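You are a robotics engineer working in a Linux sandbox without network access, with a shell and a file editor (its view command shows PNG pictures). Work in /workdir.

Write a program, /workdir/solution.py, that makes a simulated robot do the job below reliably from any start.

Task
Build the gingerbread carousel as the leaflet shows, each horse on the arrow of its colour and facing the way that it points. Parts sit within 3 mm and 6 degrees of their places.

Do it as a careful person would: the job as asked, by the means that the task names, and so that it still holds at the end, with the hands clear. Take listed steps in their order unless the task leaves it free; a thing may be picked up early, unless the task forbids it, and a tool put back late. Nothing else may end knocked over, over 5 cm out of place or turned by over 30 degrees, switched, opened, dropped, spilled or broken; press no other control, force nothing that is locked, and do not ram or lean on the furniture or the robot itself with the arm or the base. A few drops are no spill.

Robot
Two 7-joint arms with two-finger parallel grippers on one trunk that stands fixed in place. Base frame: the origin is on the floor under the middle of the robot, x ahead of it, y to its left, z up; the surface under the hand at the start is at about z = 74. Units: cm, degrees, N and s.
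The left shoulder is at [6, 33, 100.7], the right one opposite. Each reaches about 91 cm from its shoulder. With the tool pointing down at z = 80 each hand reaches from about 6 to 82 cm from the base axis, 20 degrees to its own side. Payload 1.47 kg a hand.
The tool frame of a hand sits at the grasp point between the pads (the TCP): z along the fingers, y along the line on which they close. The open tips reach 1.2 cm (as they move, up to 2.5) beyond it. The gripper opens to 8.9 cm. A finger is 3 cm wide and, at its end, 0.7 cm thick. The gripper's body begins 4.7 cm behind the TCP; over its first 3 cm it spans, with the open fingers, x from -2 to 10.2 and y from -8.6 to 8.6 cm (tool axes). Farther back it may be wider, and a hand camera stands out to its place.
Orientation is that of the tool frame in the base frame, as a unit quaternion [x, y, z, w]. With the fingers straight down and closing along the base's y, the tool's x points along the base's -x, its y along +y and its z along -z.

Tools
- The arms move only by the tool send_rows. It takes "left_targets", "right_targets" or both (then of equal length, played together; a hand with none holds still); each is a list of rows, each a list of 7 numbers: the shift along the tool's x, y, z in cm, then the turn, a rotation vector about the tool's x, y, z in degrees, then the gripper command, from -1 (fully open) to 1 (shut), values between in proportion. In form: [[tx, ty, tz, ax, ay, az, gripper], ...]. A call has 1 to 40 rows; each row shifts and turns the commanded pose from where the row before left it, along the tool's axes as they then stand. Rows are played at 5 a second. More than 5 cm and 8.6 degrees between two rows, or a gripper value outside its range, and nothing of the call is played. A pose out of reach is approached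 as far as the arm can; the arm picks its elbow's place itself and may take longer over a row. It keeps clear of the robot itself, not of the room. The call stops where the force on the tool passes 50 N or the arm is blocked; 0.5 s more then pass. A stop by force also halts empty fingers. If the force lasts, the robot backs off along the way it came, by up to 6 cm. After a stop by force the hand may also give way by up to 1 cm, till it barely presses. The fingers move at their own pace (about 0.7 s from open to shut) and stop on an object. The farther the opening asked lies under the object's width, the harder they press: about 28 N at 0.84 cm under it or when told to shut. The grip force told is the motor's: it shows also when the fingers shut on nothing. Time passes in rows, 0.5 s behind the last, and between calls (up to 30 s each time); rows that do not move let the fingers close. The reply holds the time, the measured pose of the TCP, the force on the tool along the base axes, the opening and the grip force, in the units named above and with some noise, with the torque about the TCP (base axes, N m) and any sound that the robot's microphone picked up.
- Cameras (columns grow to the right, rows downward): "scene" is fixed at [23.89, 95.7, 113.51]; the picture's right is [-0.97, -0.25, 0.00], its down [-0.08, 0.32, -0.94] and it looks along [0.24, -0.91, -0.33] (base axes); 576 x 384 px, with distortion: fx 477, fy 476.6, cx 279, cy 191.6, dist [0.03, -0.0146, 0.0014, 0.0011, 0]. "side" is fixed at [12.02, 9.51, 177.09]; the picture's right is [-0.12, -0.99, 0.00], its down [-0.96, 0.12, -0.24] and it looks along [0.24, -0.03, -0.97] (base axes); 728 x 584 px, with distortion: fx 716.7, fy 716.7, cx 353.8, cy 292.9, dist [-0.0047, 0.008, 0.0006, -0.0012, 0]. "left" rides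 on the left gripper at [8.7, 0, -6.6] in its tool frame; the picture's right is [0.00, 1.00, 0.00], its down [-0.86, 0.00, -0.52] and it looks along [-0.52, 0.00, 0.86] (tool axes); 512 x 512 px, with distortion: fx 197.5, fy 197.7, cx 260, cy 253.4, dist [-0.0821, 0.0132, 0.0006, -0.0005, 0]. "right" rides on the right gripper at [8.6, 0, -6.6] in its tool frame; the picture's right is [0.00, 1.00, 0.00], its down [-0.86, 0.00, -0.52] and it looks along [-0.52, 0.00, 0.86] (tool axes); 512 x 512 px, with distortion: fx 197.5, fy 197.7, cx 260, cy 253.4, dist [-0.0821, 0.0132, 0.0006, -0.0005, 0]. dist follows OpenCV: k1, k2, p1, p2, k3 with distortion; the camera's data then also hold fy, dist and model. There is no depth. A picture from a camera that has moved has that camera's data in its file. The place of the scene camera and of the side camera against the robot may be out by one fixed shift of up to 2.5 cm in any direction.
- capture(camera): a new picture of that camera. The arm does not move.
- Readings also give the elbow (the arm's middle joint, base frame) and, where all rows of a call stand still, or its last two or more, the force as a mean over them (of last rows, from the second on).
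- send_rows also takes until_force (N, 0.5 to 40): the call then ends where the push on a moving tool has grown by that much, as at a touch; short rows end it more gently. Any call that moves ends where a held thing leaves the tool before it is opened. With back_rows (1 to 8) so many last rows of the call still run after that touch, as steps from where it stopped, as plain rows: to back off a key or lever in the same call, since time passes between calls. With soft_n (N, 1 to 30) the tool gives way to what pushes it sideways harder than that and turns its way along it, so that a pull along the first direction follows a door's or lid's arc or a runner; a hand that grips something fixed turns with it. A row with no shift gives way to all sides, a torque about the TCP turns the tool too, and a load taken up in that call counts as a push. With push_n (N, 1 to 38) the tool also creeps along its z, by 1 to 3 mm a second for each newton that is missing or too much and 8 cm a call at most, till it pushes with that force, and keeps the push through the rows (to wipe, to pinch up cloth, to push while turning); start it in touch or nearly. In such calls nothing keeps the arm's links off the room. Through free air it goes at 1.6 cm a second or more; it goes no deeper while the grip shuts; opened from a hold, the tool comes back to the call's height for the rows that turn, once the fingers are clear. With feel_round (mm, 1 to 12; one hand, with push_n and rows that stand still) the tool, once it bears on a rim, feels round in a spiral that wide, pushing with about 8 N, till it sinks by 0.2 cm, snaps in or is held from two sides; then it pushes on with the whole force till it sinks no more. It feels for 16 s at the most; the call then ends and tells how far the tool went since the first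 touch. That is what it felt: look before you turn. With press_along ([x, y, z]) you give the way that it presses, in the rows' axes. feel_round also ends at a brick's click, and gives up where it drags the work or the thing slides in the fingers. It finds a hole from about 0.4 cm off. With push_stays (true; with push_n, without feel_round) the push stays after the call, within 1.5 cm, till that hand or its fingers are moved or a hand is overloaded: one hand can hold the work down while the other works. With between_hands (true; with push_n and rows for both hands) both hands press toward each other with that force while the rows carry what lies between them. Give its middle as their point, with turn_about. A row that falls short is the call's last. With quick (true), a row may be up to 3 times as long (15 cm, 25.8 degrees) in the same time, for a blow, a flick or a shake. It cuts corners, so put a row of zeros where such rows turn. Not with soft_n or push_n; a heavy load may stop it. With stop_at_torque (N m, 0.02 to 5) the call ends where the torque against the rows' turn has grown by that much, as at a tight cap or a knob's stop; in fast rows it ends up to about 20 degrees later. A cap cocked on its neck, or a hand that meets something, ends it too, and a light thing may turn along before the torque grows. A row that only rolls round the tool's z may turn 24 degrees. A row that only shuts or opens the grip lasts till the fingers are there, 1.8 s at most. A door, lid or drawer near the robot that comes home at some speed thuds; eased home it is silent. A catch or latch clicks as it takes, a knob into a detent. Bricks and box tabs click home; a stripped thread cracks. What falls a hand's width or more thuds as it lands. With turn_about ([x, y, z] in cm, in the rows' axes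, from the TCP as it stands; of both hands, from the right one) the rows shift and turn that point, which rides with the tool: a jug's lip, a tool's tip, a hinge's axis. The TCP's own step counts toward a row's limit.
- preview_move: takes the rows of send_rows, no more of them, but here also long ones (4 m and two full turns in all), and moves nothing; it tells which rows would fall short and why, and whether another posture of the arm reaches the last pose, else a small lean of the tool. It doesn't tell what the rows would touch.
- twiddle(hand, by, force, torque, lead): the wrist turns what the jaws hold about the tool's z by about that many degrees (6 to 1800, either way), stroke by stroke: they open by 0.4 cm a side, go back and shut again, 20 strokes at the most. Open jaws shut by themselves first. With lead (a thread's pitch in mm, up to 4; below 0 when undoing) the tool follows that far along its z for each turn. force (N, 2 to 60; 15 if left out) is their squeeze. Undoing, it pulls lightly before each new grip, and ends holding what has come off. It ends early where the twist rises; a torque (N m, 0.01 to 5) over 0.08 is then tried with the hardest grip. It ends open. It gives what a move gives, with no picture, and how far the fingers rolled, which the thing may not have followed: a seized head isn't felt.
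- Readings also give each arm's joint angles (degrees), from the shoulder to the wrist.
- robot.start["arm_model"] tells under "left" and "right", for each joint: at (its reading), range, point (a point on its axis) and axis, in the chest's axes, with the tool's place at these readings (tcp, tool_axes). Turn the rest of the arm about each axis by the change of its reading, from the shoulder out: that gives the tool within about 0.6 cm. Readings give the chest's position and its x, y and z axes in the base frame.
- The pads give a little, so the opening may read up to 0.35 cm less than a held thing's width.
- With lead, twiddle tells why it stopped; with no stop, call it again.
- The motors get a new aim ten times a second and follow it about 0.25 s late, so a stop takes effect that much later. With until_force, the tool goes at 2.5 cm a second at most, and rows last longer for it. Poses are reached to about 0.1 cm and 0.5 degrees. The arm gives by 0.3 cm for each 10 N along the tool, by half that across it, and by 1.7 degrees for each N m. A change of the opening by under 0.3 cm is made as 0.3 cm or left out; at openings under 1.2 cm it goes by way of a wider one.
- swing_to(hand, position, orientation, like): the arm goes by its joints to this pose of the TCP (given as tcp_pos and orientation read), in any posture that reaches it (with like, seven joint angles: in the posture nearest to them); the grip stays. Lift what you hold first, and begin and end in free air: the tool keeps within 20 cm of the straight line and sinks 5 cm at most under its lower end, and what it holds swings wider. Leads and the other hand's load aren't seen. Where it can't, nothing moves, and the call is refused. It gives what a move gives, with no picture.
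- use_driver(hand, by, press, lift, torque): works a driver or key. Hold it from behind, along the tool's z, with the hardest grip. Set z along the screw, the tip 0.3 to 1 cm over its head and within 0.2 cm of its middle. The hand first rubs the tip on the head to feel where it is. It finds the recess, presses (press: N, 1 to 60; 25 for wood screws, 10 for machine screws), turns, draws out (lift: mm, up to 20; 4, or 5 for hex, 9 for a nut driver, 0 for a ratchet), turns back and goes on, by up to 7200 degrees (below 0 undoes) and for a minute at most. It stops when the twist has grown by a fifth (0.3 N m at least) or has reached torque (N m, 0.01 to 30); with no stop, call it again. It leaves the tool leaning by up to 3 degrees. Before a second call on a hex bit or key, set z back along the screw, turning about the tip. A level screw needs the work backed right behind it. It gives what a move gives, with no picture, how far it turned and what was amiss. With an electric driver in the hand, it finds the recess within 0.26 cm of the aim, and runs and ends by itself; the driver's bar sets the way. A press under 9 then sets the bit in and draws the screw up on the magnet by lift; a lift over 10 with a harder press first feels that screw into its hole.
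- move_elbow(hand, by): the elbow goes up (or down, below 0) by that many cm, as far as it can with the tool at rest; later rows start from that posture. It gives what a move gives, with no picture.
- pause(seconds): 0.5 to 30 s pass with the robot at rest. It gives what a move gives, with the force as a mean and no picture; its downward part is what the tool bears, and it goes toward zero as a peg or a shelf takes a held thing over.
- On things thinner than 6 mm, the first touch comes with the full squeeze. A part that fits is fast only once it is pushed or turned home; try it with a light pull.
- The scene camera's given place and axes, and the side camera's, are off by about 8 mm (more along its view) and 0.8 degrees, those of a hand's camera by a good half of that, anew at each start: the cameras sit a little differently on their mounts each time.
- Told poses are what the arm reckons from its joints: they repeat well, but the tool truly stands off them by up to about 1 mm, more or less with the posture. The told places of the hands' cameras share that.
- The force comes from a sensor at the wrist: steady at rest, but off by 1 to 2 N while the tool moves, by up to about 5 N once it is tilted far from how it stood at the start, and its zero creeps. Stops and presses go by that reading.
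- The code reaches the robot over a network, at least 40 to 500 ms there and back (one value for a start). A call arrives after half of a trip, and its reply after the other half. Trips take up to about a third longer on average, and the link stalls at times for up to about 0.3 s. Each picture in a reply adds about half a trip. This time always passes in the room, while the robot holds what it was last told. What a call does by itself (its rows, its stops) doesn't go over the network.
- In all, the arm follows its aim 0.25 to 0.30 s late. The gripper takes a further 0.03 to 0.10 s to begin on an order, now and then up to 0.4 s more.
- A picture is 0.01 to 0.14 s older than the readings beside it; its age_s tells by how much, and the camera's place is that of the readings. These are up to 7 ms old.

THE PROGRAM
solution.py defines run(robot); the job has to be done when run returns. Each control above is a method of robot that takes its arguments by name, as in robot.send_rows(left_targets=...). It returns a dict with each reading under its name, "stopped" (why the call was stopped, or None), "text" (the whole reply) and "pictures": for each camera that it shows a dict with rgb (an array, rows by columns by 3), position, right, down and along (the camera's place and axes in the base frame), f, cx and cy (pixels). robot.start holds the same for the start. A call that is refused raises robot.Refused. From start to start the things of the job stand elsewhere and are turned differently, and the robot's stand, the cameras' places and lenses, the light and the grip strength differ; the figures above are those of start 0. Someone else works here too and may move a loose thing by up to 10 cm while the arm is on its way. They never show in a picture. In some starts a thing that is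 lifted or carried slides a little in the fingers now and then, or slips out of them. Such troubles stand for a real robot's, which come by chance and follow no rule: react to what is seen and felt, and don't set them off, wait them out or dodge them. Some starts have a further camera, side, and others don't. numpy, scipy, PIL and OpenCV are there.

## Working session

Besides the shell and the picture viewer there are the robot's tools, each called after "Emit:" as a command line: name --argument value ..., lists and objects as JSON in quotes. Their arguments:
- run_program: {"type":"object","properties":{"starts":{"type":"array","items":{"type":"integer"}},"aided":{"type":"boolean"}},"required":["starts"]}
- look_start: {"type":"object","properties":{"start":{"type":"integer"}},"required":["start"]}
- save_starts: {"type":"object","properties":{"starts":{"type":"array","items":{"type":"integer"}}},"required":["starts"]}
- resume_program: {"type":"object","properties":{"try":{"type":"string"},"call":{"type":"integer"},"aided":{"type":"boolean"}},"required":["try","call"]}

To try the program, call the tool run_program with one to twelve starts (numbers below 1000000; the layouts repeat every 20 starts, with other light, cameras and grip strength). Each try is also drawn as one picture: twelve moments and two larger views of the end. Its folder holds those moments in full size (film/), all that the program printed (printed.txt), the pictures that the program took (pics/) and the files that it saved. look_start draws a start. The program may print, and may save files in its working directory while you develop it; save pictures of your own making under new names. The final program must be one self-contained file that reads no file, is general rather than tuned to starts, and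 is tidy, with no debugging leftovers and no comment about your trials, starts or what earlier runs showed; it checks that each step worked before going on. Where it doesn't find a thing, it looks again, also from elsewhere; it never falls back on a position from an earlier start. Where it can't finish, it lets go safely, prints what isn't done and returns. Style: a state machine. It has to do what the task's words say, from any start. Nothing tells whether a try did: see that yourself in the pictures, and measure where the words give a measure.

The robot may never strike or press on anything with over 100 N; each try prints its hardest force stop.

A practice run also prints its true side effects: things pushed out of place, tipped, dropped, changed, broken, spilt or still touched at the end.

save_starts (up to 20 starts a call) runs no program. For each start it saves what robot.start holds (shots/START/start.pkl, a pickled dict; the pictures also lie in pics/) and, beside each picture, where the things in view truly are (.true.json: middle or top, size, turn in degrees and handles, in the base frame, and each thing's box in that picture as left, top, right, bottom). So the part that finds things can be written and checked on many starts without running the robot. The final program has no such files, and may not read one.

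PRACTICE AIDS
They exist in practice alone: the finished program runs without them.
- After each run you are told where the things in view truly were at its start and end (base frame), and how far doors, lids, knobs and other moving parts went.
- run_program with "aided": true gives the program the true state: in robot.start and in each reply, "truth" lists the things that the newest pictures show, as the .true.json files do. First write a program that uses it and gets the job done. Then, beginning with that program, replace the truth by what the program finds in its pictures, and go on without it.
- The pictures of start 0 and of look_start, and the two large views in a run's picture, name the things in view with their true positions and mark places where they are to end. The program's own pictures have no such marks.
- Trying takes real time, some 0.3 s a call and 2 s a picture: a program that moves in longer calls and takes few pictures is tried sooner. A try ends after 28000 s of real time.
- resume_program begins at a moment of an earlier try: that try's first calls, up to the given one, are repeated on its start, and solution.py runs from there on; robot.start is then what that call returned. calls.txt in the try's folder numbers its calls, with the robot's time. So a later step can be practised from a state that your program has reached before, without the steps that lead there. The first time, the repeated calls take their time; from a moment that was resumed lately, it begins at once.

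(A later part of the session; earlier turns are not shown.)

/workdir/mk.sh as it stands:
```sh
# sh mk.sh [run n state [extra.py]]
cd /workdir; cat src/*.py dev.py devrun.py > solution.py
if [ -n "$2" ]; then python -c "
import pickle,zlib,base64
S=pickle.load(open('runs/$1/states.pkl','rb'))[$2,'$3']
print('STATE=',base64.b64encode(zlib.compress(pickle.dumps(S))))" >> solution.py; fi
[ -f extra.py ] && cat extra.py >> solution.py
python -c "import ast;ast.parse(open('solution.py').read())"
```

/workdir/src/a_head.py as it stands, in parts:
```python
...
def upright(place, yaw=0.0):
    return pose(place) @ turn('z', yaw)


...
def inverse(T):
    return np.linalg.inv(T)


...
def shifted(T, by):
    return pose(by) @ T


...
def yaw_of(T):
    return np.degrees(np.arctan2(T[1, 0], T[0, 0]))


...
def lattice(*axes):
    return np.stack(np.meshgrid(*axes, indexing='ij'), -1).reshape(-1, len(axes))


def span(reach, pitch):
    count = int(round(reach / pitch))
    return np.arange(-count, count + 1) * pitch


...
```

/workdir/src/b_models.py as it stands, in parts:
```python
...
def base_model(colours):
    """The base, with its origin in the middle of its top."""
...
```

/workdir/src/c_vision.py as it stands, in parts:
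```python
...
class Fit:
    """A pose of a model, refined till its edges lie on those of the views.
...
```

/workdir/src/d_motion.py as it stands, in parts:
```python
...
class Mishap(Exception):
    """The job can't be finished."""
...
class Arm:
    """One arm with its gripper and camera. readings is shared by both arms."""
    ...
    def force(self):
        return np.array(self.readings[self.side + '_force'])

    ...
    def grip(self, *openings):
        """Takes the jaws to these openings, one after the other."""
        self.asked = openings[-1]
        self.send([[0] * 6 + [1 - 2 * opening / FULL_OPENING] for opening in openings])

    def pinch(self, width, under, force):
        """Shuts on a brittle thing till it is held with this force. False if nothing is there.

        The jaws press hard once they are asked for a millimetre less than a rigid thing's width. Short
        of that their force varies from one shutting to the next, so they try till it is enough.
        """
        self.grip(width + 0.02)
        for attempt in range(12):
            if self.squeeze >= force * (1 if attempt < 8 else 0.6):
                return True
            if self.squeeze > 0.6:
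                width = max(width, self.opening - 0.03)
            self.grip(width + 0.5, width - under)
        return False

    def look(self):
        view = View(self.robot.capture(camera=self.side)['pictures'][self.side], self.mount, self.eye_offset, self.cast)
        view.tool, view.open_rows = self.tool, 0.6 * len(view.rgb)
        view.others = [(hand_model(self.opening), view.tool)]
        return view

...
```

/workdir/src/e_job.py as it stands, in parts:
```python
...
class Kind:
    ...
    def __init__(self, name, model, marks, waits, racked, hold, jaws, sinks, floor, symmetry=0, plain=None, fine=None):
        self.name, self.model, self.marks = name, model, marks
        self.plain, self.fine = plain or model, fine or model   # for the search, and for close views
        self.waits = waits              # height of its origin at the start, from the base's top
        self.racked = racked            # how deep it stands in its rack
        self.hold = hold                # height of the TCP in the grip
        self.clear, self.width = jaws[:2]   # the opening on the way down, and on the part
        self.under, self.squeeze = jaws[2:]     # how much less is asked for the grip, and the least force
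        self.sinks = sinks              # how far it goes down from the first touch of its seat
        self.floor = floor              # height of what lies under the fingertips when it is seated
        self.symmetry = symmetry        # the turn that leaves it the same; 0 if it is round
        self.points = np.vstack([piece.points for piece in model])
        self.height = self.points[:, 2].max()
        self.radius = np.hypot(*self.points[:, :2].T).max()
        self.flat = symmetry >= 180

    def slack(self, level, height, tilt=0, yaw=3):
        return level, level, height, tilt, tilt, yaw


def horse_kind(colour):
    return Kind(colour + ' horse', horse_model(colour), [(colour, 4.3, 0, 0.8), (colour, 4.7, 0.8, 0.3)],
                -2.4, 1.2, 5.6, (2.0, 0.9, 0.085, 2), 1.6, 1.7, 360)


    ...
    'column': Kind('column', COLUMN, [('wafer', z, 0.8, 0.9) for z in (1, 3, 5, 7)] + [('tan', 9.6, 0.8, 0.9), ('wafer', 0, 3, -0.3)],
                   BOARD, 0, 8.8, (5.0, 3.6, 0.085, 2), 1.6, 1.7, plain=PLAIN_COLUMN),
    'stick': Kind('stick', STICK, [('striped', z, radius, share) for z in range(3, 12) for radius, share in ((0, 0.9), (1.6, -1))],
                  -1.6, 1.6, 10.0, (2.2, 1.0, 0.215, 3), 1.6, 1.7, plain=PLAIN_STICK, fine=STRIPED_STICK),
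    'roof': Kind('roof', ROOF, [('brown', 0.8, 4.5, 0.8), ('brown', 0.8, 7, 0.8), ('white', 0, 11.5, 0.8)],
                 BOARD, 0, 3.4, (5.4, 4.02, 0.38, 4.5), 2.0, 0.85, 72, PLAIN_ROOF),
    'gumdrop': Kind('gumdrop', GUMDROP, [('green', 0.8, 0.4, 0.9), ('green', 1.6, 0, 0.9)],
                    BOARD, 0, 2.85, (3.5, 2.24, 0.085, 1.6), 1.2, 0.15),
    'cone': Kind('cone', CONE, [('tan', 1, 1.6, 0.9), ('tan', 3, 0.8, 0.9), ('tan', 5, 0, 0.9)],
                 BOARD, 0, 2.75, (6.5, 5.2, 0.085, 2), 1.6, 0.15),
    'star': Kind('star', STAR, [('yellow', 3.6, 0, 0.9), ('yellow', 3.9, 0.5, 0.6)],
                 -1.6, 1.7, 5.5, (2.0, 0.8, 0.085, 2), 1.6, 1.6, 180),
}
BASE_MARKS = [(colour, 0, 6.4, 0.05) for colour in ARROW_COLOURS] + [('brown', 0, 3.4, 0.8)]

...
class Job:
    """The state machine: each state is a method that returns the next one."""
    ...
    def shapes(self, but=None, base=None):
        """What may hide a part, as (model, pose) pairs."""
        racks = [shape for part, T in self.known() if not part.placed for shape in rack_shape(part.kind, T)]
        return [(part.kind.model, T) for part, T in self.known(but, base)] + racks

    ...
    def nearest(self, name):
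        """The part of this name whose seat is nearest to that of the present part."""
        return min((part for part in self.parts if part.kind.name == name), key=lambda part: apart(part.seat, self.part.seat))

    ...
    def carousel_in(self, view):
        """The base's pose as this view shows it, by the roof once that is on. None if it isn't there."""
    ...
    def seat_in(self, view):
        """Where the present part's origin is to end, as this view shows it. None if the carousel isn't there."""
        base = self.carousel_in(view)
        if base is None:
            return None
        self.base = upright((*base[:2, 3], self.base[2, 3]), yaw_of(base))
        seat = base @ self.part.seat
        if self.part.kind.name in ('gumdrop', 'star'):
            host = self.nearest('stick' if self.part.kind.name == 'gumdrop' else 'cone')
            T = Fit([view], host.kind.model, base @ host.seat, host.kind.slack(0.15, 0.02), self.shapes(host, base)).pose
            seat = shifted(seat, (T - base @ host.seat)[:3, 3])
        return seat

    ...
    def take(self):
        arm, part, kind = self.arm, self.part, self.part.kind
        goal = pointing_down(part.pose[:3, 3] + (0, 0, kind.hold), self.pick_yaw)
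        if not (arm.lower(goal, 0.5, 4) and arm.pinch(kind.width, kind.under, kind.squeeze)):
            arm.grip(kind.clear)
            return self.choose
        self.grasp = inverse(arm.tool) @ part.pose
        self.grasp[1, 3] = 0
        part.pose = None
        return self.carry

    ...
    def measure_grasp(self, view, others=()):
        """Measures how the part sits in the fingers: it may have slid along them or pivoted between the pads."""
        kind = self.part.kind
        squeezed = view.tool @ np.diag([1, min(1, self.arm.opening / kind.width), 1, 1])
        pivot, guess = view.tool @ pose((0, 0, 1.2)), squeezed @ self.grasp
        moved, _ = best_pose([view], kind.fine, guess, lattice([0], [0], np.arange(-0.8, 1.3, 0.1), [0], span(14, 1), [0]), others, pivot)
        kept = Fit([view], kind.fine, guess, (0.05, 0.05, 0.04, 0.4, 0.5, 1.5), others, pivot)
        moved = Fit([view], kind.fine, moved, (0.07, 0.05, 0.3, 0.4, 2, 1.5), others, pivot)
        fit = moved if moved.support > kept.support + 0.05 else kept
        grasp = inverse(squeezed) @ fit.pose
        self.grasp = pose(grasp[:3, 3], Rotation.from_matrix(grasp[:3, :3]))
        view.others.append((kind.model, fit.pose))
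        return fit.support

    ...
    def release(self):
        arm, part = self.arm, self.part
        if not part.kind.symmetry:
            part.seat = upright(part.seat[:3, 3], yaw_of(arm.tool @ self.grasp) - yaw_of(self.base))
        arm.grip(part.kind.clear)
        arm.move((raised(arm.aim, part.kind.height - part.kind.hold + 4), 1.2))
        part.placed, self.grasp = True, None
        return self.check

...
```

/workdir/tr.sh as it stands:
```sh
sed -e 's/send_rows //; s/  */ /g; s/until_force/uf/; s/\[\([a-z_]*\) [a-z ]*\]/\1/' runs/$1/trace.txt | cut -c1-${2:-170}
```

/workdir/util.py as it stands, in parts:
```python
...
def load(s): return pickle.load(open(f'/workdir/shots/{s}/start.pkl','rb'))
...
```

```bash
cd /workdir && sh tr.sh 021_start0 200 | grep -n "gumdrop" | head -60; sh tr.sh 021_start0 200 | sed -n '/choose gumdrop/,$p' | head -130
```

```text
221:== choose roof -> approach n 310 cpu 0.1 gumdrop left 180 345
224: fit gumdrop sup 1.00 n 35 [ 0.054 0.059 -0. 0. 0. 0.184 -0.031] rel [-16.684 0.06 -2.984] yaw 0.2 tilt 0.0
226: fit gumdrop sup 0.97 n 74 [ 0.031 -0.05 -0. 0. 0. -0.15 -0.023] rel [-16.653 0.011 -2.984] yaw 0.1 tilt 0.0
227: fit gumdrop sup 0.96 n 109 [ 0.005 -0.037 0.034 0. 0. 0.048 -0.028] rel [-16.68 0.023 -2.95 ] yaw 0.3 tilt 0.0
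228:== approach gumdrop -> take n 315 cpu 1.0 
232:== take gumdrop -> carry n 318 cpu 0.0 grasp [0.007 0. 2.894] tilt 0.2
235:== carry gumdrop -> line_up n 320 cpu 0.0 
236: fit gumdrop sup 0.82 n 59 [ 0.006 -0.031 0.014 0.034 0.053 0.062 -0.05 ] rel [ 7.793 -0.031 12.546] yaw 164.9 tilt 0.1
237: fit gumdrop sup 0.73 n 60 [ 0.006 -0.008 -0.046 0. -0.306 -0.032 0.026] rel [ 7.38 0.057 12.359] yaw 165.0 tilt 14.4
240:== line_up gumdrop -> enter n 321 cpu 1.0 grasp [ 0.014 -0.032 2.908] tilt 0.2
245: fit gumdrop sup 0.89 n 58 [ 0. 0.024 0.009 -0.01 0.089 0.028 -0.037] rel [7.803 0.014 9.387] yaw 163.8 tilt 0.0
246: fit gumdrop sup 0.77 n 61 [ 0.009 0.022 0.014 0.006 -0.388 0.066 0.042] rel [7.428 0.127 9.227] yaw 163.8 tilt 13.5
247:== enter gumdrop -> sink n 326 cpu 0.5 miss [ 0.015 0.017 -0.636] grasp [ 0.017 -0.007 2.917] tilt 0.3
249:== sink gumdrop -> release n 327 cpu 0.0 miss [-0.025 0.027 -1.216]
252:== release gumdrop -> check n 329 cpu 0.0 
254: fit gumdrop sup 0.74 n 72 [ 0. -0.059 -0.016 -0.057 -0.039 -0.096 -0.015] rel [7.833 0.062 8.791] yaw 163.7 tilt 0.3
255:== check gumdrop -> choose n 330 cpu 0.9 
256:== choose gumdrop -> approach n 330 cpu 0.1 gumdrop left 270 345
259: fit gumdrop sup 1.00 n 34 [ 0.008 0.034 -0. 0. 0. -0. -0.019] rel [-16.729 5.661 -2.987] yaw -1.0 tilt 0.0
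261: fit gumdrop sup 0.99 n 74 [ 0.042 0.014 -0.001 0. 0. -0.567 -0.025] rel [-16.687 5.674 -2.988] yaw -1.6 tilt 0.0
262: fit gumdrop sup 0.98 n 108 [ 0.034 0.002 0.013 0. 0. -1.65 -0.024] rel [-16.695 5.663 -2.974] yaw -2.7 tilt 0.0
263:== approach gumdrop -> take n 335 cpu 1.0 
267:== take gumdrop -> carry n 338 cpu 0.0 grasp [-0.008 0. 2.798] tilt 0.0
270:== carry gumdrop -> line_up n 340 cpu 0.0 
271: fit gumdrop sup 0.91 n 60 [-0.01 -0.032 0.002 -0.005 0.007 -0.076 -0.029] rel [ 2.439 7.469 12.495] yaw 72.2 tilt 0.2
272: fit gumdrop sup 0.92 n 60 [ 0.011 -0.021 -0.007 0.025 -0.044 -0.013 0.042] rel [ 2.082 7.561 12.355] yaw 72.2 tilt 14.3
275:== line_up gumdrop -> enter n 341 cpu 1.1 grasp [-0.018 -0.032 2.799] tilt 0.0
279: fit gumdrop sup 0.66 n 58 [-0.021 0.009 -0.007 -0.026 0.003 -0.032 -0.022] rel [2.591 7.505 9.492] yaw 72.3 tilt 0.2
280: fit gumdrop sup 0.66 n 61 [ 0.013 0.048 -0.008 -0.046 0.092 -0.208 0.03 ] rel [2.242 7.563 9.346] yaw 72.5 tilt 14.1
281:== enter gumdrop -> sink n 345 cpu 0.6 miss [ 0.023 0.026 -0.533] grasp [-0.039 -0.023 2.792] tilt 0.0
283:== sink gumdrop -> release n 346 cpu 0.0 miss [-0.067 -0.064 -1.263]
286:== release gumdrop -> check n 348 cpu 0.0 
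288: fit gumdrop sup 0.80 n 67 [ 0.086 -0.007 -0.132 0.009 0.276 0.15 -0.034] rel [2.508 7.461 8.707] yaw 72.2 tilt 0.4
289:== check gumdrop -> choose n 349 cpu 1.0 
290:== choose gumdrop -> approach n 349 cpu 0.1 gumdrop left 285 330
293: fit gumdrop sup 1.00 n 34 [-0.059 0.027 -0. 0. 0. 0.004 -0.023] rel [-16.75 -4.777 -2.989] yaw -1.0 tilt 0.0
295: fit gumdrop sup 0.96 n 74 [-0.062 -0.013 -0.001 0. 0. -0.154 -0.024] rel [-16.812 -4.789 -2.99 ] yaw -1.1 tilt 0.0
296: fit gumdrop sup 0.99 n 108 [-0.053 -0.013 0.003 0. 0. -0.96 -0.025] rel [-16.802 -4.789 -2.986] yaw -2.0 tilt 0.0
297:== approach gumdrop -> take n 354 cpu 1.0 
313:== take gumdrop -> choose n 369 cpu 0.0 
314:== choose gumdrop -> approach n 369 cpu 0.1 gumdrop left 284 329
317: fit gumdrop sup 1.00 n 34 [-0.01 0.004 -0. 0. 0. -0.001 -0.023] rel [-16.813 -4.785 -2.986] yaw -2.0 tilt 0.0
319: fit gumdrop sup 0.97 n 74 [ 0.005 -0.019 -0.001 0. 0. 0.023 -0.025] rel [-16.808 -4.804 -2.987] yaw -1.9 tilt 0.0
320: fit gumdrop sup 0.98 n 108 [-0. -0.002 -0.027 0. 0. -0.446 -0.023] rel [-16.813 -4.787 -3.013] yaw -2.4 tilt 0.0
321:== approach gumdrop -> take n 374 cpu 0.9 
337:== take gumdrop -> choose n 389 cpu 0.0 
338:== choose gumdrop -> approach n 389 cpu 0.1 gumdrop left 284 344
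341: fit gumdrop sup 1.00 n 34 [ 0.055 0.028 -0. 0. 0. -0.151 -0.021] rel [-16.756 -4.761 -3.013] yaw -2.6 tilt 0.0
343: fit gumdrop sup 1.00 n 73 [-0.028 0.03 -0. 0. 0. 0.233 -0.021] rel [-16.783 -4.73 -3.014] yaw -2.3 tilt 0.0
344: fit gumdrop sup 1.00 n 108 [-0.015 0.002 0.039 0. 0. -1.057 -0.026] rel [-16.771 -4.758 -2.974] yaw -3.6 tilt 0.0
345:== approach gumdrop -> take n 394 cpu 1.0 
361:== take gumdrop -> choose n 409 cpu 0.0 
362:== choose gumdrop -> approach n 409 cpu 0.1 gumdrop left 282 342
365: fit gumdrop sup 1.00 n 34 [ 0.066 -0.009 -0. 0. 0. 0.041 -0.025] rel [-16.706 -4.771 -2.974] yaw -3.6 tilt 0.0
367: fit gumdrop sup 1.00 n 73 [-0.033 -0.005 -0.001 0. 0. -0.153 -0.025] rel [-16.74 -4.774 -2.975] yaw -3.7 tilt 0.0
368: fit gumdrop sup 1.00 n 107 [-0.026 -0.005 0.002 0. 0. -0.048 -0.026] rel [-16.733 -4.775 -2.972] yaw -3.6 tilt 0.0
369:== approach gumdrop -> take n 414 cpu 1.0 
385:== take gumdrop -> choose n 429 cpu 0.0 
386:== choose gumdrop -> approach n 429 cpu 0.1 gumdrop left 282 342
389: fit gumdrop sup 1.00 n 34 [ 0.038 0.008 -0. 0. 0. -0.029 -0.025] rel [-16.695 -4.77 -2.973] yaw -3.6 tilt 0.0
== choose gumdrop -> approach n 330 cpu 0.1 gumdrop left 270 345
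#331 t680.8 approach left 3 [55.96, 13.08, 96.87] e(-0.03 -0.04 -0.01) F[0.4, -0.8, 0.1] o3.52 g0.1 
#332 t683.5 approach swing_to left 0 [31.33, 25.23, 96.93] e(-24.66 12.11 0.05) F[0.4, -0.9, 0.3] o3.52 g0.2 
 fit gumdrop sup 1.00 n 34 [ 0.008 0.034 -0. 0. 0. -0. -0.019] rel [-16.729 5.661 -2.987] yaw -1.0 tilt 0.0
#334 t687.2 approach left 11 [31.36, 18.35, 81.07] e(-0.02 0.05 -0.07) F[0.7, -0.8, 0.1] o3.52 g0.2 
 fit gumdrop sup 0.99 n 74 [ 0.042 0.014 -0.001 0. 0. -0.567 -0.025] rel [-16.687 5.674 -2.988] yaw -1.6 tilt 0.0
 fit gumdrop sup 0.98 n 108 [ 0.034 0.002 0.013 0. 0. -1.65 -0.024] rel [-16.695 5.663 -2.974] yaw -2.7 tilt 0.0
== approach gumdrop -> take n 335 cpu 1.0 
#336 t690.4 take left 7 {'uf': 4} [31.39, 18.28, 78.14] e(-0.02 -0.02 -0.07) F[0.1, -0.6, 0.6] o3.52 g0.0 
#337 t691.7 take left 1 [31.39, 18.29, 78.16] e(-0.02 -0.01 -0.05) F[0.0, -0.5, 0.5] o2.23 g0.8 
#338 t693.3 take left 2 [31.39, 18.29, 78.16] e(-0.02 -0.01 -0.05) F[-0.1, -0.6, 0.5] o2.23 g2.5 
== take gumdrop -> carry n 338 cpu 0.0 grasp [-0.008 0. 2.798] tilt 0.0
#339 t698.1 carry left 20 [50.56, 20.42, 93.63] e(0.07 0.03 -0.05) F[0.1, -0.5, 0.1] o2.23 g2.6 
#340 t699.4 carry left 2 {'uf': 3} [50.53, 20.41, 93.63] e(0.04 0.02 -0.05) F[0.2, -0.6, 0.1] o2.23 g2.3 
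== carry gumdrop -> line_up n 340 cpu 0.0 
 fit gumdrop sup 0.91 n 60 [-0.01 -0.032 0.002 -0.005 0.007 -0.076 -0.029] rel [ 2.439 7.469 12.495] yaw 72.2 tilt 0.2
 fit gumdrop sup 0.92 n 60 [ 0.011 -0.021 -0.007 0.025 -0.044 -0.013 0.042] rel [ 2.082 7.561 12.355] yaw 72.2 tilt 14.3
 fit roof sup 0.90 n 1131 [-0.05 0.036 -0.028 0.1 0.193 -0.029 -0.006] rel [-0.05 0.036 7.972] yaw -0.0 tilt 0.2
 fit stick sup 0.94 n 16 [-0.111 -0.099 -0.001 0. 0. 0.173 0.003] rel [ 2.532 7.498 -1.625] yaw 169.8 tilt 0.2
== line_up gumdrop -> enter n 341 cpu 1.1 grasp [-0.018 -0.032 2.799] tilt 0.0
#342 t703.1 enter left 7 [50.59, 20.51, 91.6] e(0.02 0.04 -0.06) m(0.01 0.04 0.44) F[0.3, -0.7, 0.0] o2.23 g2.3 
#343 t704.5 enter left 3 [50.6, 20.49, 91.4] e(0.03 0.05 -0.12) m(0.02 0.02 0.24) F[0.3, -0.8, 0.0] o2.23 g2.7 
#344 t707.0 enter left 8 {'uf': 2.5} [50.63, 20.5, 90.62] e(0.06 0.06 -0.06) m(0.05 0.03 -0.54) F[0.0, -0.9, 0.3] o2.23 g2.6 
 fit gumdrop sup 0.66 n 58 [-0.021 0.009 -0.007 -0.026 0.003 -0.032 -0.022] rel [2.591 7.505 9.492] yaw 72.3 tilt 0.2
 fit gumdrop sup 0.66 n 61 [ 0.013 0.048 -0.008 -0.046 0.092 -0.208 0.03 ] rel [2.242 7.563 9.346] yaw 72.5 tilt 14.1
== enter gumdrop -> sink n 345 cpu 0.6 miss [ 0.023 0.026 -0.533] grasp [-0.039 -0.023 2.792] tilt 0.0
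#346 t710.0 sink left 6 {'uf': 3} [50.54, 20.41, 89.89] e(-0.03 -0.03 -0.09) m(-0.07 -0.06 -1.26) F[0.2, -0.7, 0.3] o2.23 g2.1 
== sink gumdrop -> release n 346 cpu 0.0 miss [-0.067 -0.064 -1.263]
#347 t711.3 release left 1 [50.55, 20.42, 89.9] e(-0.02 -0.02 -0.08) F[0.2, -0.7, 0.3] o3.52 g0.1 
#348 t712.9 release left 4 [50.61, 20.47, 93.25] e(0.04 0.03 -0.07) F[0.1, -0.6, 0.3] o3.52 g0.0 
== release gumdrop -> check n 348 cpu 0.0 
 fit roof sup 0.90 n 1194 [ 0.026 -0.026 -0.005 0.023 0.203 -0.275 -0.012] rel [ 0.026 -0.026 7.995] yaw -0.3 tilt 0.2
 fit gumdrop sup 0.80 n 67 [ 0.086 -0.007 -0.132 0.009 0.276 0.15 -0.034] rel [2.508 7.461 8.707] yaw 72.2 tilt 0.4
== check gumdrop -> choose n 349 cpu 1.0 
== choose gumdrop -> approach n 349 cpu 0.1 gumdrop left 285 330
#350 t715.9 approach left 3 [50.61, 20.4, 96.83] e(0.04 -0.04 -0.05) F[0.0, -0.7, 0.2] o3.52 g0.0 
#351 t717.7 approach swing_to left 0 [29.54, 14.63, 96.86] e(-21.03 -5.81 -0.02) F[0.1, -0.8, 0.2] o3.52 g0.1 
 fit gumdrop sup 1.00 n 34 [-0.059 0.027 -0. 0. 0. 0.004 -0.023] rel [-16.75 -4.777 -2.989] yaw -1.0 tilt 0.0
#353 t721.4 approach left 11 [31.43, 7.94, 81.11] e(-0.03 0.02 -0.03) F[0.0, -0.6, 0.6] o3.52 g0.0 
 fit gumdrop sup 0.96 n 74 [-0.062 -0.013 -0.001 0. 0. -0.154 -0.024] rel [-16.812 -4.789 -2.99 ] yaw -1.1 tilt 0.0
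 fit gumdrop sup 0.99 n 108 [-0.053 -0.013 0.003 0. 0. -0.96 -0.025] rel [-16.802 -4.789 -2.986] yaw -2.0 tilt 0.0
== approach gumdrop -> take n 354 cpu 1.0 
#355 t724.6 take left 7 {'uf': 4} [31.37, 7.91, 78.19] e(-0.04 0.01 -0.01) F[0.2, -0.6, 0.0] o3.52 g0.1 
#356 t725.8 take left 1 [31.37, 7.91, 78.19] e(-0.04 0.01 -0.01) F[0.1, -0.6, 0.1] o2.23 g0.0 
#357 t727.5 take left 2 [31.37, 7.91, 78.19] e(-0.04 0.01 -0.01) F[0.3, -0.6, 0.1] o2.16 g0.6 
#358 t729.3 take left 2 [31.37, 7.91, 78.19] e(-0.04 0.01 -0.01) F[0.2, -0.5, 0.0] o2.16 g0.3 
#359 t730.9 take left 2 [31.37, 7.91, 78.19] e(-0.04 0.01 -0.01) F[0.1, -0.5, 0.1] o2.16 g0.0 
#360 t732.6 take left 2 [31.37, 7.91, 78.19] e(-0.04 0.01 -0.01) F[0.1, -0.5, 0.0] o2.16 g0.2 
#361 t734.2 take left 2 [31.37, 7.91, 78.19] e(-0.04 0.01 -0.01) F[0.2, -0.5, 0.0] o2.16 g0.1 
#362 t735.8 take left 2 [31.37, 7.91, 78.19] e(-0.04 0.01 -0.01) F[0.1, -0.5, 0.0] o2.16 g0.0 
#363 t737.5 take left 2 [31.37, 7.91, 78.19] e(-0.04 0.01 -0.01) F[0.2, -0.6, -0.1] o2.16 g0.1 
#364 t739.1 take left 2 [31.37, 7.91, 78.19] e(-0.04 0.01 -0.01) F[0.2, -0.6, 0.0] o2.16 g0.2 
#365 t740.8 take left 2 [31.37, 7.91, 78.19] e(-0.04 0.01 -0.01) F[0.3, -0.4, 0.1] o2.16 g0.1 
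#366 t742.4 take left 2 [31.37, 7.91, 78.19] e(-0.04 0.01 -0.01) F[0.1, -0.5, 0.1] o2.16 g0.1 
#367 t744.1 take left 2 [31.37, 7.91, 78.19] e(-0.04 0.01 -0.01) F[0.2, -0.6, 0.0] o2.16 g0.1 
#368 t745.7 take left 2 [31.37, 7.91, 78.19] e(-0.04 0.01 -0.01) F[0.2, -0.5, 0.1] o2.16 g0.1 
#369 t746.9 take left 1 [31.37, 7.91, 78.19] e(-0.04 0.01 -0.01) F[0.2, -0.5, 0.0] o3.48 g0.1 
== take gumdrop -> choose n 369 cpu 0.0 
== choose gumdrop -> approach n 369 cpu 0.1 gumdrop left 284 329
#370 t749.5 approach left 8 [31.42, 7.92, 96.87] e(0.01 0.02 -0.01) F[0.4, -0.3, -0.3] o3.48 g0.1 
#371 t750.9 approach swing_to left 0 [29.7, 14.68, 96.84] e(-1.71 6.78 -0.04) F[0.7, -0.1, 0.0] o3.48 g0.1 
 fit gumdrop sup 1.00 n 34 [-0.01 0.004 -0. 0. 0. -0.001 -0.023] rel [-16.813 -4.785 -2.986] yaw -2.0 tilt 0.0
#373 t754.6 approach left 11 [31.41, 7.89, 81.11] e(0.01 -0.02 -0.03) F[-0.2, -0.4, 0.3] o3.48 g0.1 
 fit gumdrop sup 0.97 n 74 [ 0.005 -0.019 -0.001 0. 0. 0.023 -0.025] rel [-16.808 -4.804 -2.987] yaw -1.9 tilt 0.0
 fit gumdrop sup 0.98 n 108 [-0. -0.002 -0.027 0. 0. -0.446 -0.023] rel [-16.813 -4.787 -3.013] yaw -2.4 tilt 0.0
== approach gumdrop -> take n 374 cpu 0.9 
#375 t757.8 take left 7 {'uf': 4} [31.43, 7.92, 78.19] e(0.03 0.02 0.02) F[0.4, -0.7, 0.4] o3.48 g0.1 
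#376 t759.0 take left 1 [31.43, 7.92, 78.2] e(0.03 0.02 0.03) F[0.3, -0.7, 0.4] o2.28 g0.1 
#377 t760.6 take left 2 [31.43, 7.92, 78.2] e(0.03 0.02 0.03) F[0.2, -0.6, 0.3] o2.16 g0.0 
#378 t762.2 take left 2 [31.43, 7.92, 78.2] e(0.03 0.02 0.03) F[0.3, -0.6, 0.3] o2.16 g0.1 
#379 t763.9 take left 2 [31.43, 7.92, 78.2] e(0.03 0.02 0.03) F[0.3, -0.6, 0.4] o2.16 g0.1 
#380 t765.5 take left 2 [31.43, 7.92, 78.2] e(0.03 0.02 0.03) F[0.2, -0.7, 0.3] o2.16 g0.1 
#381 t767.1 take left 2 [31.43, 7.92, 78.2] e(0.03 0.02 0.03) F[0.3, -0.7, 0.3] o2.16 g0.0 
#382 t768.7 take left 2 [31.43, 7.92, 78.2] e(0.03 0.02 0.03) F[0.3, -0.7, 0.3] o2.16 g0.1 
#383 t770.3 take left 2 [31.43, 7.92, 78.2] e(0.03 0.02 0.03) F[0.3, -0.7, 0.3] o2.16 g0.1 
#384 t771.7 take left 2 [31.43, 7.92, 78.2] e(0.03 0.02 0.03) F[0.3, -0.7, 0.4] o2.21 g0.0 
#385 t773.4 take left 2 [31.43, 7.92, 78.2] e(0.03 0.02 0.03) F[0.2, -0.8, 0.2] o2.21 g0.0 
#386 t775.0 take left 2 [31.43, 7.92, 78.2] e(0.03 0.02 0.03) F[0.3, -0.7, 0.3] o2.21 g0.0 
#387 t776.6 take left 2 [31.43, 7.92, 78.2] e(0.03 0.02 0.03) F[0.3, -0.7, 0.2] o2.21 g0.0 
#388 t778.0 take left 2 [31.43, 7.92, 78.19] e(0.03 0.02 0.02) F[0.2, -0.8, 0.2] o2.16 g1.2 
#389 t779.2 take left 1 [31.43, 7.92, 78.19] e(0.03 0.02 0.02) F[0.2, -0.6, 0.3] o3.44 g0.1 
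== take gumdrop -> choose n 389 cpu 0.0 
== choose gumdrop -> approach n 389 cpu 0.1 gumdrop left 284 344
#390 t781.8 approach left 8 [31.39, 7.96, 96.84] e(-0.01 0.06 -0.04) F[0.2, -0.7, 0.5] o3.44 g0.1 
#391 t783.2 approach swing_to left 0 [29.75, 14.72, 96.89] e(-1.65 6.82 0.01) F[0.1, -1.0, 0.4] o3.44 g0.0 
 fit gumdrop sup 1.00 n 34 [ 0.055 0.028 -0. 0. 0. -0.151 -0.021] rel [-16.756 -4.761 -3.013] yaw -2.6 tilt 0.0
#393 t787.0 approach left 11 [31.47, 7.93, 81.14] e(0.01 -0.00 0.03) F[0.3, -0.7, 0.2] o3.44 g0.0 
 fit gumdrop sup 1.00 n 73 [-0.028 0.03 -0. 0. 0. 0.233 -0.021] rel [-16.783 -4.73 -3.014] yaw -2.3 tilt 0.0
 fit gumdrop sup 1.00 n 108 [-0.015 0.002 0.039 0. 0. -1.057 -0.026] rel [-16.771 -4.758 -2.974] yaw -3.6 tilt 0.0
== approach gumdrop -> take n 394 cpu 1.0 
#395 t790.4 take left 7 {'uf': 4} [31.47, 7.9, 78.28] e(0.03 -0.03 0.07) F[0.3, -1.0, 0.0] o3.44 g0.1 
#396 t791.6 take left 1 [31.48, 7.9, 78.28] e(0.04 -0.03 0.07) F[0.3, -0.8, 0.0] o2.23 g0.1 
#397 t793.2 take left 2 [31.48, 7.9, 78.28] e(0.04 -0.03 0.07) F[0.4, -0.8, 0.1] o2.16 g0.2 
#398 t794.9 take left 2 [31.48, 7.9, 78.28] e(0.04 -0.03 0.07) F[0.4, -0.7, 0.0] o2.16 g0.1 
#399 t796.5 take left 2 [31.48, 7.9, 78.28] e(0.04 -0.03 0.07) F[0.3, -0.8, 0.1] o2.16 g0.0 
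#400 t798.2 take left 2 [31.47, 7.9, 78.28] e(0.03 -0.03 0.07) F[0.3, -0.8, 0.0] o2.16 g0.0 
#401 t799.8 take left 2 [31.48, 7.9, 78.28] e(0.04 -0.03 0.07) F[0.3, -0.9, 0.2] o2.16 g0.2 
#402 t801.4 take left 2 [31.47, 7.9, 78.28] e(0.03 -0.03 0.07) F[0.4, -0.8, 0.0] o2.16 g0.0 
#403 t803.2 take left 2 [31.48, 7.9, 78.28] e(0.04 -0.03 0.07) F[0.4, -0.9, -0.1] o2.16 g0.1 
#404 t804.9 take left 2 [31.47, 7.9, 78.28] e(0.03 -0.03 0.07) F[0.4, -0.8, 0.1] o2.16 g0.0 
#405 t806.5 take left 2 [31.47, 7.9, 78.28] e(0.03 -0.03 0.07) F[0.4, -0.8, 0.0] o2.16 g0.1 
#406 t808.3 take left 2 [31.48, 7.9, 78.28] e(0.04 -0.03 0.07) F[0.3, -0.8, 0.1] o2.16 g0.0 
#407 t809.9 take left 2 [31.47, 7.9, 78.28] e(0.03 -0.03 0.07) F[0.4, -0.9, 0.2] o2.16 g0.0 
#408 t811.6 take left 2 [31.47, 7.9, 78.28] e(0.03 -0.03 0.07) F[0.5, -0.8, 0.1] o2.16 g0.0 
#409 t812.8 take left 1 [31.47, 7.9, 78.28] e(0.03 -0.03 0.07) F[0.3, -0.8, 0.1] o3.44 g0.2 
== take gumdrop -> choose n 409 cpu 0.0 
== choose gumdrop -> approach n 409 cpu 0.1 gumdrop left 282 342
#410 t815.3 approach left 8 [31.49, 7.98, 96.92] e(0.05 0.05 0.04) F[0.4, -0.7, -0.1] o3.44 g0.0 
#411 t816.6 approach swing_to left 0 [29.91, 14.75, 96.89] e(-1.53 6.82 0.01) F[0.3, -0.5, 0.0] o3.44 g0.0 
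 fit gumdrop sup 1.00 n 34 [ 0.066 -0.009 -0. 0. 0. 0.041 -0.025] rel [-16.706 -4.771 -2.974] yaw -3.6 tilt 0.0
#413 t820.3 approach left 11 [31.49, 7.91, 81.2] e(-0.02 -0.01 0.05) F[0.1, -0.7, -0.1] o3.44 g0.1 
 fit gumdrop sup 1.00 n 73 [-0.033 -0.005 -0.001 0. 0. -0.153 -0.025] rel [-16.74 -4.774 -2.975] yaw -3.7 tilt 0.0
 fit gumdrop sup 1.00 n 107 [-0.026 -0.005 0.002 0. 0. -0.048 -0.026] rel [-16.733 -4.775 -2.972] yaw -3.6 tilt 0.0
== approach gumdrop -> take n 414 cpu 1.0 
#415 t823.6 take left 7 {'uf': 4} [31.48, 7.91, 78.25] e(-0.00 -0.01 0.04) F[0.1, -0.8, 0.2] o3.44 g0.0 
#416 t824.8 take left 1 [31.48, 7.91, 78.26] e(-0.00 -0.01 0.05) F[0.3, -0.6, 0.2] o2.23 g0.0 
#417 t826.2 take left 2 [31.48, 7.9, 78.26] e(-0.00 -0.02 0.05) F[0.3, -0.6, 0.2] o2.21 g0.1 
#418 t827.9 take left 2 [31.48, 7.91, 78.26] e(-0.00 -0.01 0.05) F[0.3, -0.6, 0.1] o2.21 g0.2 
#419 t829.5 take left 2 [31.48, 7.9, 78.26] e(-0.00 -0.02 0.05) F[0.3, -0.6, 0.1] o2.21 g0.0 
#420 t831.3 take left 2 [31.48, 7.91, 78.26] e(-0.00 -0.01 0.05) F[0.3, -0.7, 0.0] o2.21 g0.0 
#421 t832.7 take left 2 [31.48, 7.9, 78.26] e(-0.00 -0.02 0.05) F[0.2, -0.7, 0.2] o2.21 g0.0 
#422 t834.4 take left 2 [31.48, 7.91, 78.26] e(-0.00 -0.01 0.05) F[0.3, -0.8, 0.1] o2.21 g0.0 
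#423 t836.0 take left 2 [31.48, 7.91, 78.26] e(-0.00 -0.01 0.05) F[0.3, -0.8, 0.1] o2.21 g0.1 
#424 t837.6 take left 2 [31.48, 7.91, 78.26] e(-0.00 -0.01 0.05) F[0.2, -0.7, 0.1] o2.21 g0.1 
#425 t839.2 take left 2 [31.48, 7.9, 78.26] e(-0.00 -0.02 0.05) F[0.3, -0.7, 0.1] o2.21 g0.1 
#426 t840.9 take left 2 [31.48, 7.9, 78.26] e(-0.00 -0.02 0.05) F[0.3, -0.7, 0.2] o2.21 g0.1 
#427 t842.5 take left 2 [31.48, 7.9, 78.26] e(-0.00 -0.02 0.05) F[0.3, -0.7, 0.1] o2.21 g0.1 
#428 t844.1 take left 2 [31.48, 7.91, 78.26] e(-0.00 -0.01 0.05) F[0.1, -0.6, 0.1] o2.21 g0.2 
#429 t845.3 take left 1 [31.48, 7.9, 78.26] e(-0.00 -0.02 0.05) F[0.2, -0.7, 0.2] o3.48 g0.0 
== take gumdrop -> choose n 429 cpu 0.0 
```

```bash
cd /workdir && ls shots | head -30; python -c "
import json,glob
for s in [0,1,2,3,5,7,11]:
    f=glob.glob(f'shots/{s}/pics/*true.json')
    seen={}
    for x in f:
        for t in json.load(open(x)) if isinstance(json.load(open(x)),list) else json.load(open(x)).get('things',[]):
            seen[t['name']]=t
    print(s,[(k,v.get('size')) for k,v in seen.items() if 'gum' in k or 'stick' in k or 'col' in k or 'green' in k])
"; ls shots/0 shots/0/pics
```

```text
0
1
10
11
12
13
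14
15
16
17
18
19
2
3
4
5
6
7
8
9
0 [('green gingerbread horse', [5.0, 0.9, 6.0]), ('wafer column', [3.6, 3.6, 10.8]), ('candy stick', [1.0, 1.0, 11.6]), ('gumdrop', [2.3, 2.3, 2.2])]
1 [('green gingerbread horse', [5.0, 0.9, 6.0]), ('wafer column', [3.6, 3.6, 10.8]), ('candy stick', [1.0, 1.0, 11.6]), ('gumdrop', [2.3, 2.3, 2.2])]
2 [('green gingerbread horse', [5.0, 0.9, 6.0]), ('wafer column', [3.6, 3.6, 10.8]), ('candy stick', [1.0, 1.0, 11.6]), ('gumdrop', [2.3, 2.3, 2.2])]
3 [('green gingerbread horse', [5.0, 0.9, 6.0]), ('wafer column', [3.6, 3.6, 10.8]), ('candy stick', [1.0, 1.0, 11.6]), ('gumdrop', [2.3, 2.3, 2.2])]
5 [('green gingerbread horse', [5.0, 0.9, 6.0]), ('wafer column', [3.6, 3.6, 10.8]), ('candy stick', [1.0, 1.0, 11.6]), ('gumdrop', [2.3, 2.3, 2.2])]
7 [('green gingerbread horse', [5.0, 0.9, 6.0]), ('wafer column', [3.6, 3.6, 10.8]), ('candy stick', [1.0, 1.0, 11.6]), ('gumdrop', [2.3, 2.3, 2.2])]
11 [('green gingerbread horse', [5.0, 0.9, 6.0]), ('wafer column', [3.6, 3.6, 10.8]), ('candy stick', [1.0, 1.0, 11.6]), ('gumdrop', [2.3, 2.3, 2.2])]
shots/0:
pics
start.pkl

shots/0/pics:
000_left.json
000_left.png
000_left.true.json
000_right.json
000_right.png
000_right.true.json
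000_scene.json
000_scene.png
000_scene.true.json
000_side.json
000_side.png
000_side.true.json
```

```bash
cd /workdir && python - <<'E'
import re
p='src/d_motion.py'; s=open(p).read()
a=s.index('    def pinch('); b=s.index('    def look(')
s=s[:a]+'''    def pinch(self, widest, narrowest, under, force):
        """Shuts on a brittle thing of a width between these till it is held with this force. False if nothing is there.

        The jaws press hard once they are asked for a millimetre less than a rigid thing's width. Short
        of that their force varies from one shutting to the next, so they try till it is enough.
        """
        width = widest
        self.grip(width + 0.02)
        for attempt in range(12):
            if self.squeeze >= force * (1 if attempt < 8 else 0.6):
                return True
            if self.squeeze > 0.6:
                width = max(width, self.opening - 0.03)
            else:
                width = max(narrowest, min(width, self.opening + 0.01))
            self.grip(width + 0.5, width - under)
        return False

'''+s[b:]
open(p,'w').write(s)
p='src/e_job.py'; s=open(p).read()
s=s.replace('''        self.clear, self.width = jaws[:2]   # the opening on the way down, and on the part
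        self.under, self.squeeze = jaws[2:]     # how much less is asked for the grip, and the least force
''','''        self.clear, self.width = jaws[:2]   # the opening on the way down, and on the part
        self.grip = jaws[1:]                # as Arm.pinch takes it
''')
s=s.replace("(2.0, 0.9, 0.085, 2)","(2.0, 0.9, 0.9, 0.085, 2)").replace("(5.0, 3.6, 0.085, 2)","(5.0, 3.6, 3.5, 0.085, 2)").replace("(2.2, 1.0, 0.215, 3)","(2.2, 1.0, 1.0, 0.215, 3)")
s=s.replace("BOARD, 0, 3.4, (5.4, 4.02, 0.38, 4.5)","BOARD, 0, 3.3, (5.4, 4.02, 3.95, 0.18, 2.8)").replace("(3.5, 2.24, 0.085, 1.6)","(3.5, 2.24, 2.08, 0.085, 1.6)")
s=s.replace("(6.5, 5.2, 0.085, 2)","(6.5, 5.22, 5.05, 0.085, 2)").replace("(2.0, 0.8, 0.085, 2)","(2.0, 0.8, 0.8, 0.085, 2)")
s=s.replace("arm.pinch(kind.width, kind.under, kind.squeeze)","arm.pinch(*kind.grip)")
s=s.replace('''        if self.part.kind.name in ('gumdrop', 'star'):
            host = self.nearest('stick' if self.part.kind.name == 'gumdrop' else 'cone')
            T = Fit([view], host.kind.model, base @ host.seat, host.kind.slack(0.15, 0.02), self.shapes(host, base)).pose
            seat = shifted(seat, (T - base @ host.seat)[:3, 3])
''','''        if self.part.kind.name in HOSTS:
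            host = self.nearest(HOSTS[self.part.kind.name])
            T = Fit([view], host.kind.model, base @ host.seat, host.kind.slack(0.15, 0.02, yaw=0.5), self.shapes(host, base)).pose
            seat = upright((*T[:2, 3], seat[2, 3]), yaw_of(seat))
''')
s=s.replace("BASE_MARKS =","HOSTS = {'gumdrop': 'stick', 'cone': 'roof', 'star': 'cone'}     # what a part goes onto, if not the base\nBASE_MARKS =")
s=s.replace("lattice([0], [0], np.arange(-0.8, 1.3, 0.1), [0], span(14, 1), [0])","lattice([0], [0], np.arange(-0.8, 1.3, 0.1), [0], span(14 * (kind.name != 'gumdrop'), 1), [0])")
s=s.replace('''        base = self.carousel_in(view)
        if base is None:
            raise Mishap('the carousel was not found')
        others = [(self.base_model[:1], base)] + self.shapes(part, base)
        fit = Fit([view], kind.fine, base @ part.seat, kind.slack(0.06, 0.2, 1, 2), others)
''','''        base = self.base if kind.name == 'roof' else self.carousel_in(view)
        if base is None:
            raise Mishap('the carousel was not found')
        others = [(self.base_model[:1], base)] + self.shapes(part, base)
        fit = Fit([view], kind.fine, base @ part.seat, kind.slack(0.1, 0.2, 1, 2), others)
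        if kind.name in ('roof', 'cone'):
            seat = inverse(base) @ fit.pose
            part.seat = upright((*seat[:2, 3], part.seat[2, 3]), yaw_of(seat))
''')
s=s.replace('''        if not part.kind.symmetry:
            part.seat = upright(part.seat[:3, 3], yaw_of(arm.tool @ self.grasp) - yaw_of(self.base))
''','''        if not part.kind.symmetry:
            part.seat = upright((inverse(self.base) @ self.seat)[:3, 3], yaw_of(arm.tool @ self.grasp) - yaw_of(self.base))
''') if 0 else s
open(p,'w').write(s)
E
cat > extra.py <<'E'
def hook(job,r):
    old=Job.list_parts
    def lp(job,colours):
        old(job,colours)
    ch=Job.choose
    def choose(job):
        keep=[p for p in job.parts if p.kind.name in('column','roof','cone','star')]
        rest=[p for p in job.parts if p not in keep]
        job.parts=keep+rest
        if all(p.placed for p in keep): return job.finish
        return ch(job)
    Job.choose=choose
def STOP(job,r,state): return False
E
sh mk.sh
```

```text
(no output)
```

Emit:
run_program --starts '[1]'

```text
start 1: the program ran to its end; ended at 297 s after 158 calls; force stops 0; side effects: candy pole0 is still touched; picture: runs/022_start1/film.png
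truly, at the start (base frame, cm): gingerbread base middle [48.6, 1.4, 76.9], turned -90.0 degrees; pink gingerbread horse middle [51.8, -31.8, 79.0], turned -180.0 degrees; blue gingerbread horse middle [51.7, -16.2, 79.0], turned 0.0 degrees; green gingerbread horse middle [51.8, -37.0, 79.0], turned 0.0 degrees; yellow gingerbread horse middle [51.7, -21.4, 79.0], turned -180.0 degrees; purple gingerbread horse middle [51.7, -26.6, 79.0], turned 0.0 degrees; wafer column middle [33.9, 17.8, 80.8], turned -90.0 degrees; candy stick middle [37.2, -20.3, 82.6], turned -90.0 degrees; gumdrop middle [31.8, 11.7, 76.5], turned -90.0 degrees; candy stick middle [37.2, -24.9, 82.6], turned -90.0 degrees; gumdrop middle [31.8, 6.5, 76.5], turned -90.0 degrees; candy stick middle [37.3, -29.5, 82.6], turned -90.0 degrees; gumdrop middle [31.9, 1.3, 76.5], turned -90.0 degrees; candy stick middle [37.3, -34.1, 82.6], turned -90.0 degrees; gumdrop middle [31.9, -3.9, 76.5], turned -90.0 degrees; candy stick middle [37.3, -38.7, 82.6], turned -90.0 degrees
truly, at the end (base frame, cm): gingerbread base middle [48.6, 1.4, 76.9], turned -90.0 degrees; pink gingerbread horse middle [51.8, -31.8, 79.0], turned -180.0 degrees; blue gingerbread horse middle [51.7, -16.2, 79.0], turned 0.0 degrees; green gingerbread horse middle [51.8, -37.0, 79.0], turned 0.0 degrees; yellow gingerbread horse middle [51.7, -21.4, 79.0], turned -180.0 degrees; purple gingerbread horse middle [51.7, -26.6, 79.0], turned 0.0 degrees; wafer column middle [48.5, 1.4, 82.2], turned -104.0 degrees; candy stick middle [37.2, -20.3, 82.6], turned -91.0 degrees; gumdrop middle [31.8, 11.7, 76.5], turned -90.0 degrees; candy stick middle [37.2, -24.9, 82.6], turned -90.0 degrees; gumdrop middle [31.8, 6.5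, 76.5], turned -90.0 degrees; candy stick middle [37.3, -29.5, 82.6], turned -90.0 degrees; gumdrop middle [31.9, 1.3, 76.5], turned -90.0 degrees; candy stick middle [37.3, -34.1, 82.6], turned -90.0 degrees; gumdrop middle [31.9, -3.9, 76.5], turned -90.0 degrees; candy stick middle [37.3, -38.7, 82.6], turned -90.0 degrees
Stopped: the star could not be taken to its seat
Not done: star, yellow horse, purple horse, pink horse, blue horse, green horse, stick, stick, stick, stick, stick, gumdrop, gumdrop, gumdrop, gumdrop, gumdrop
real 642 s
```

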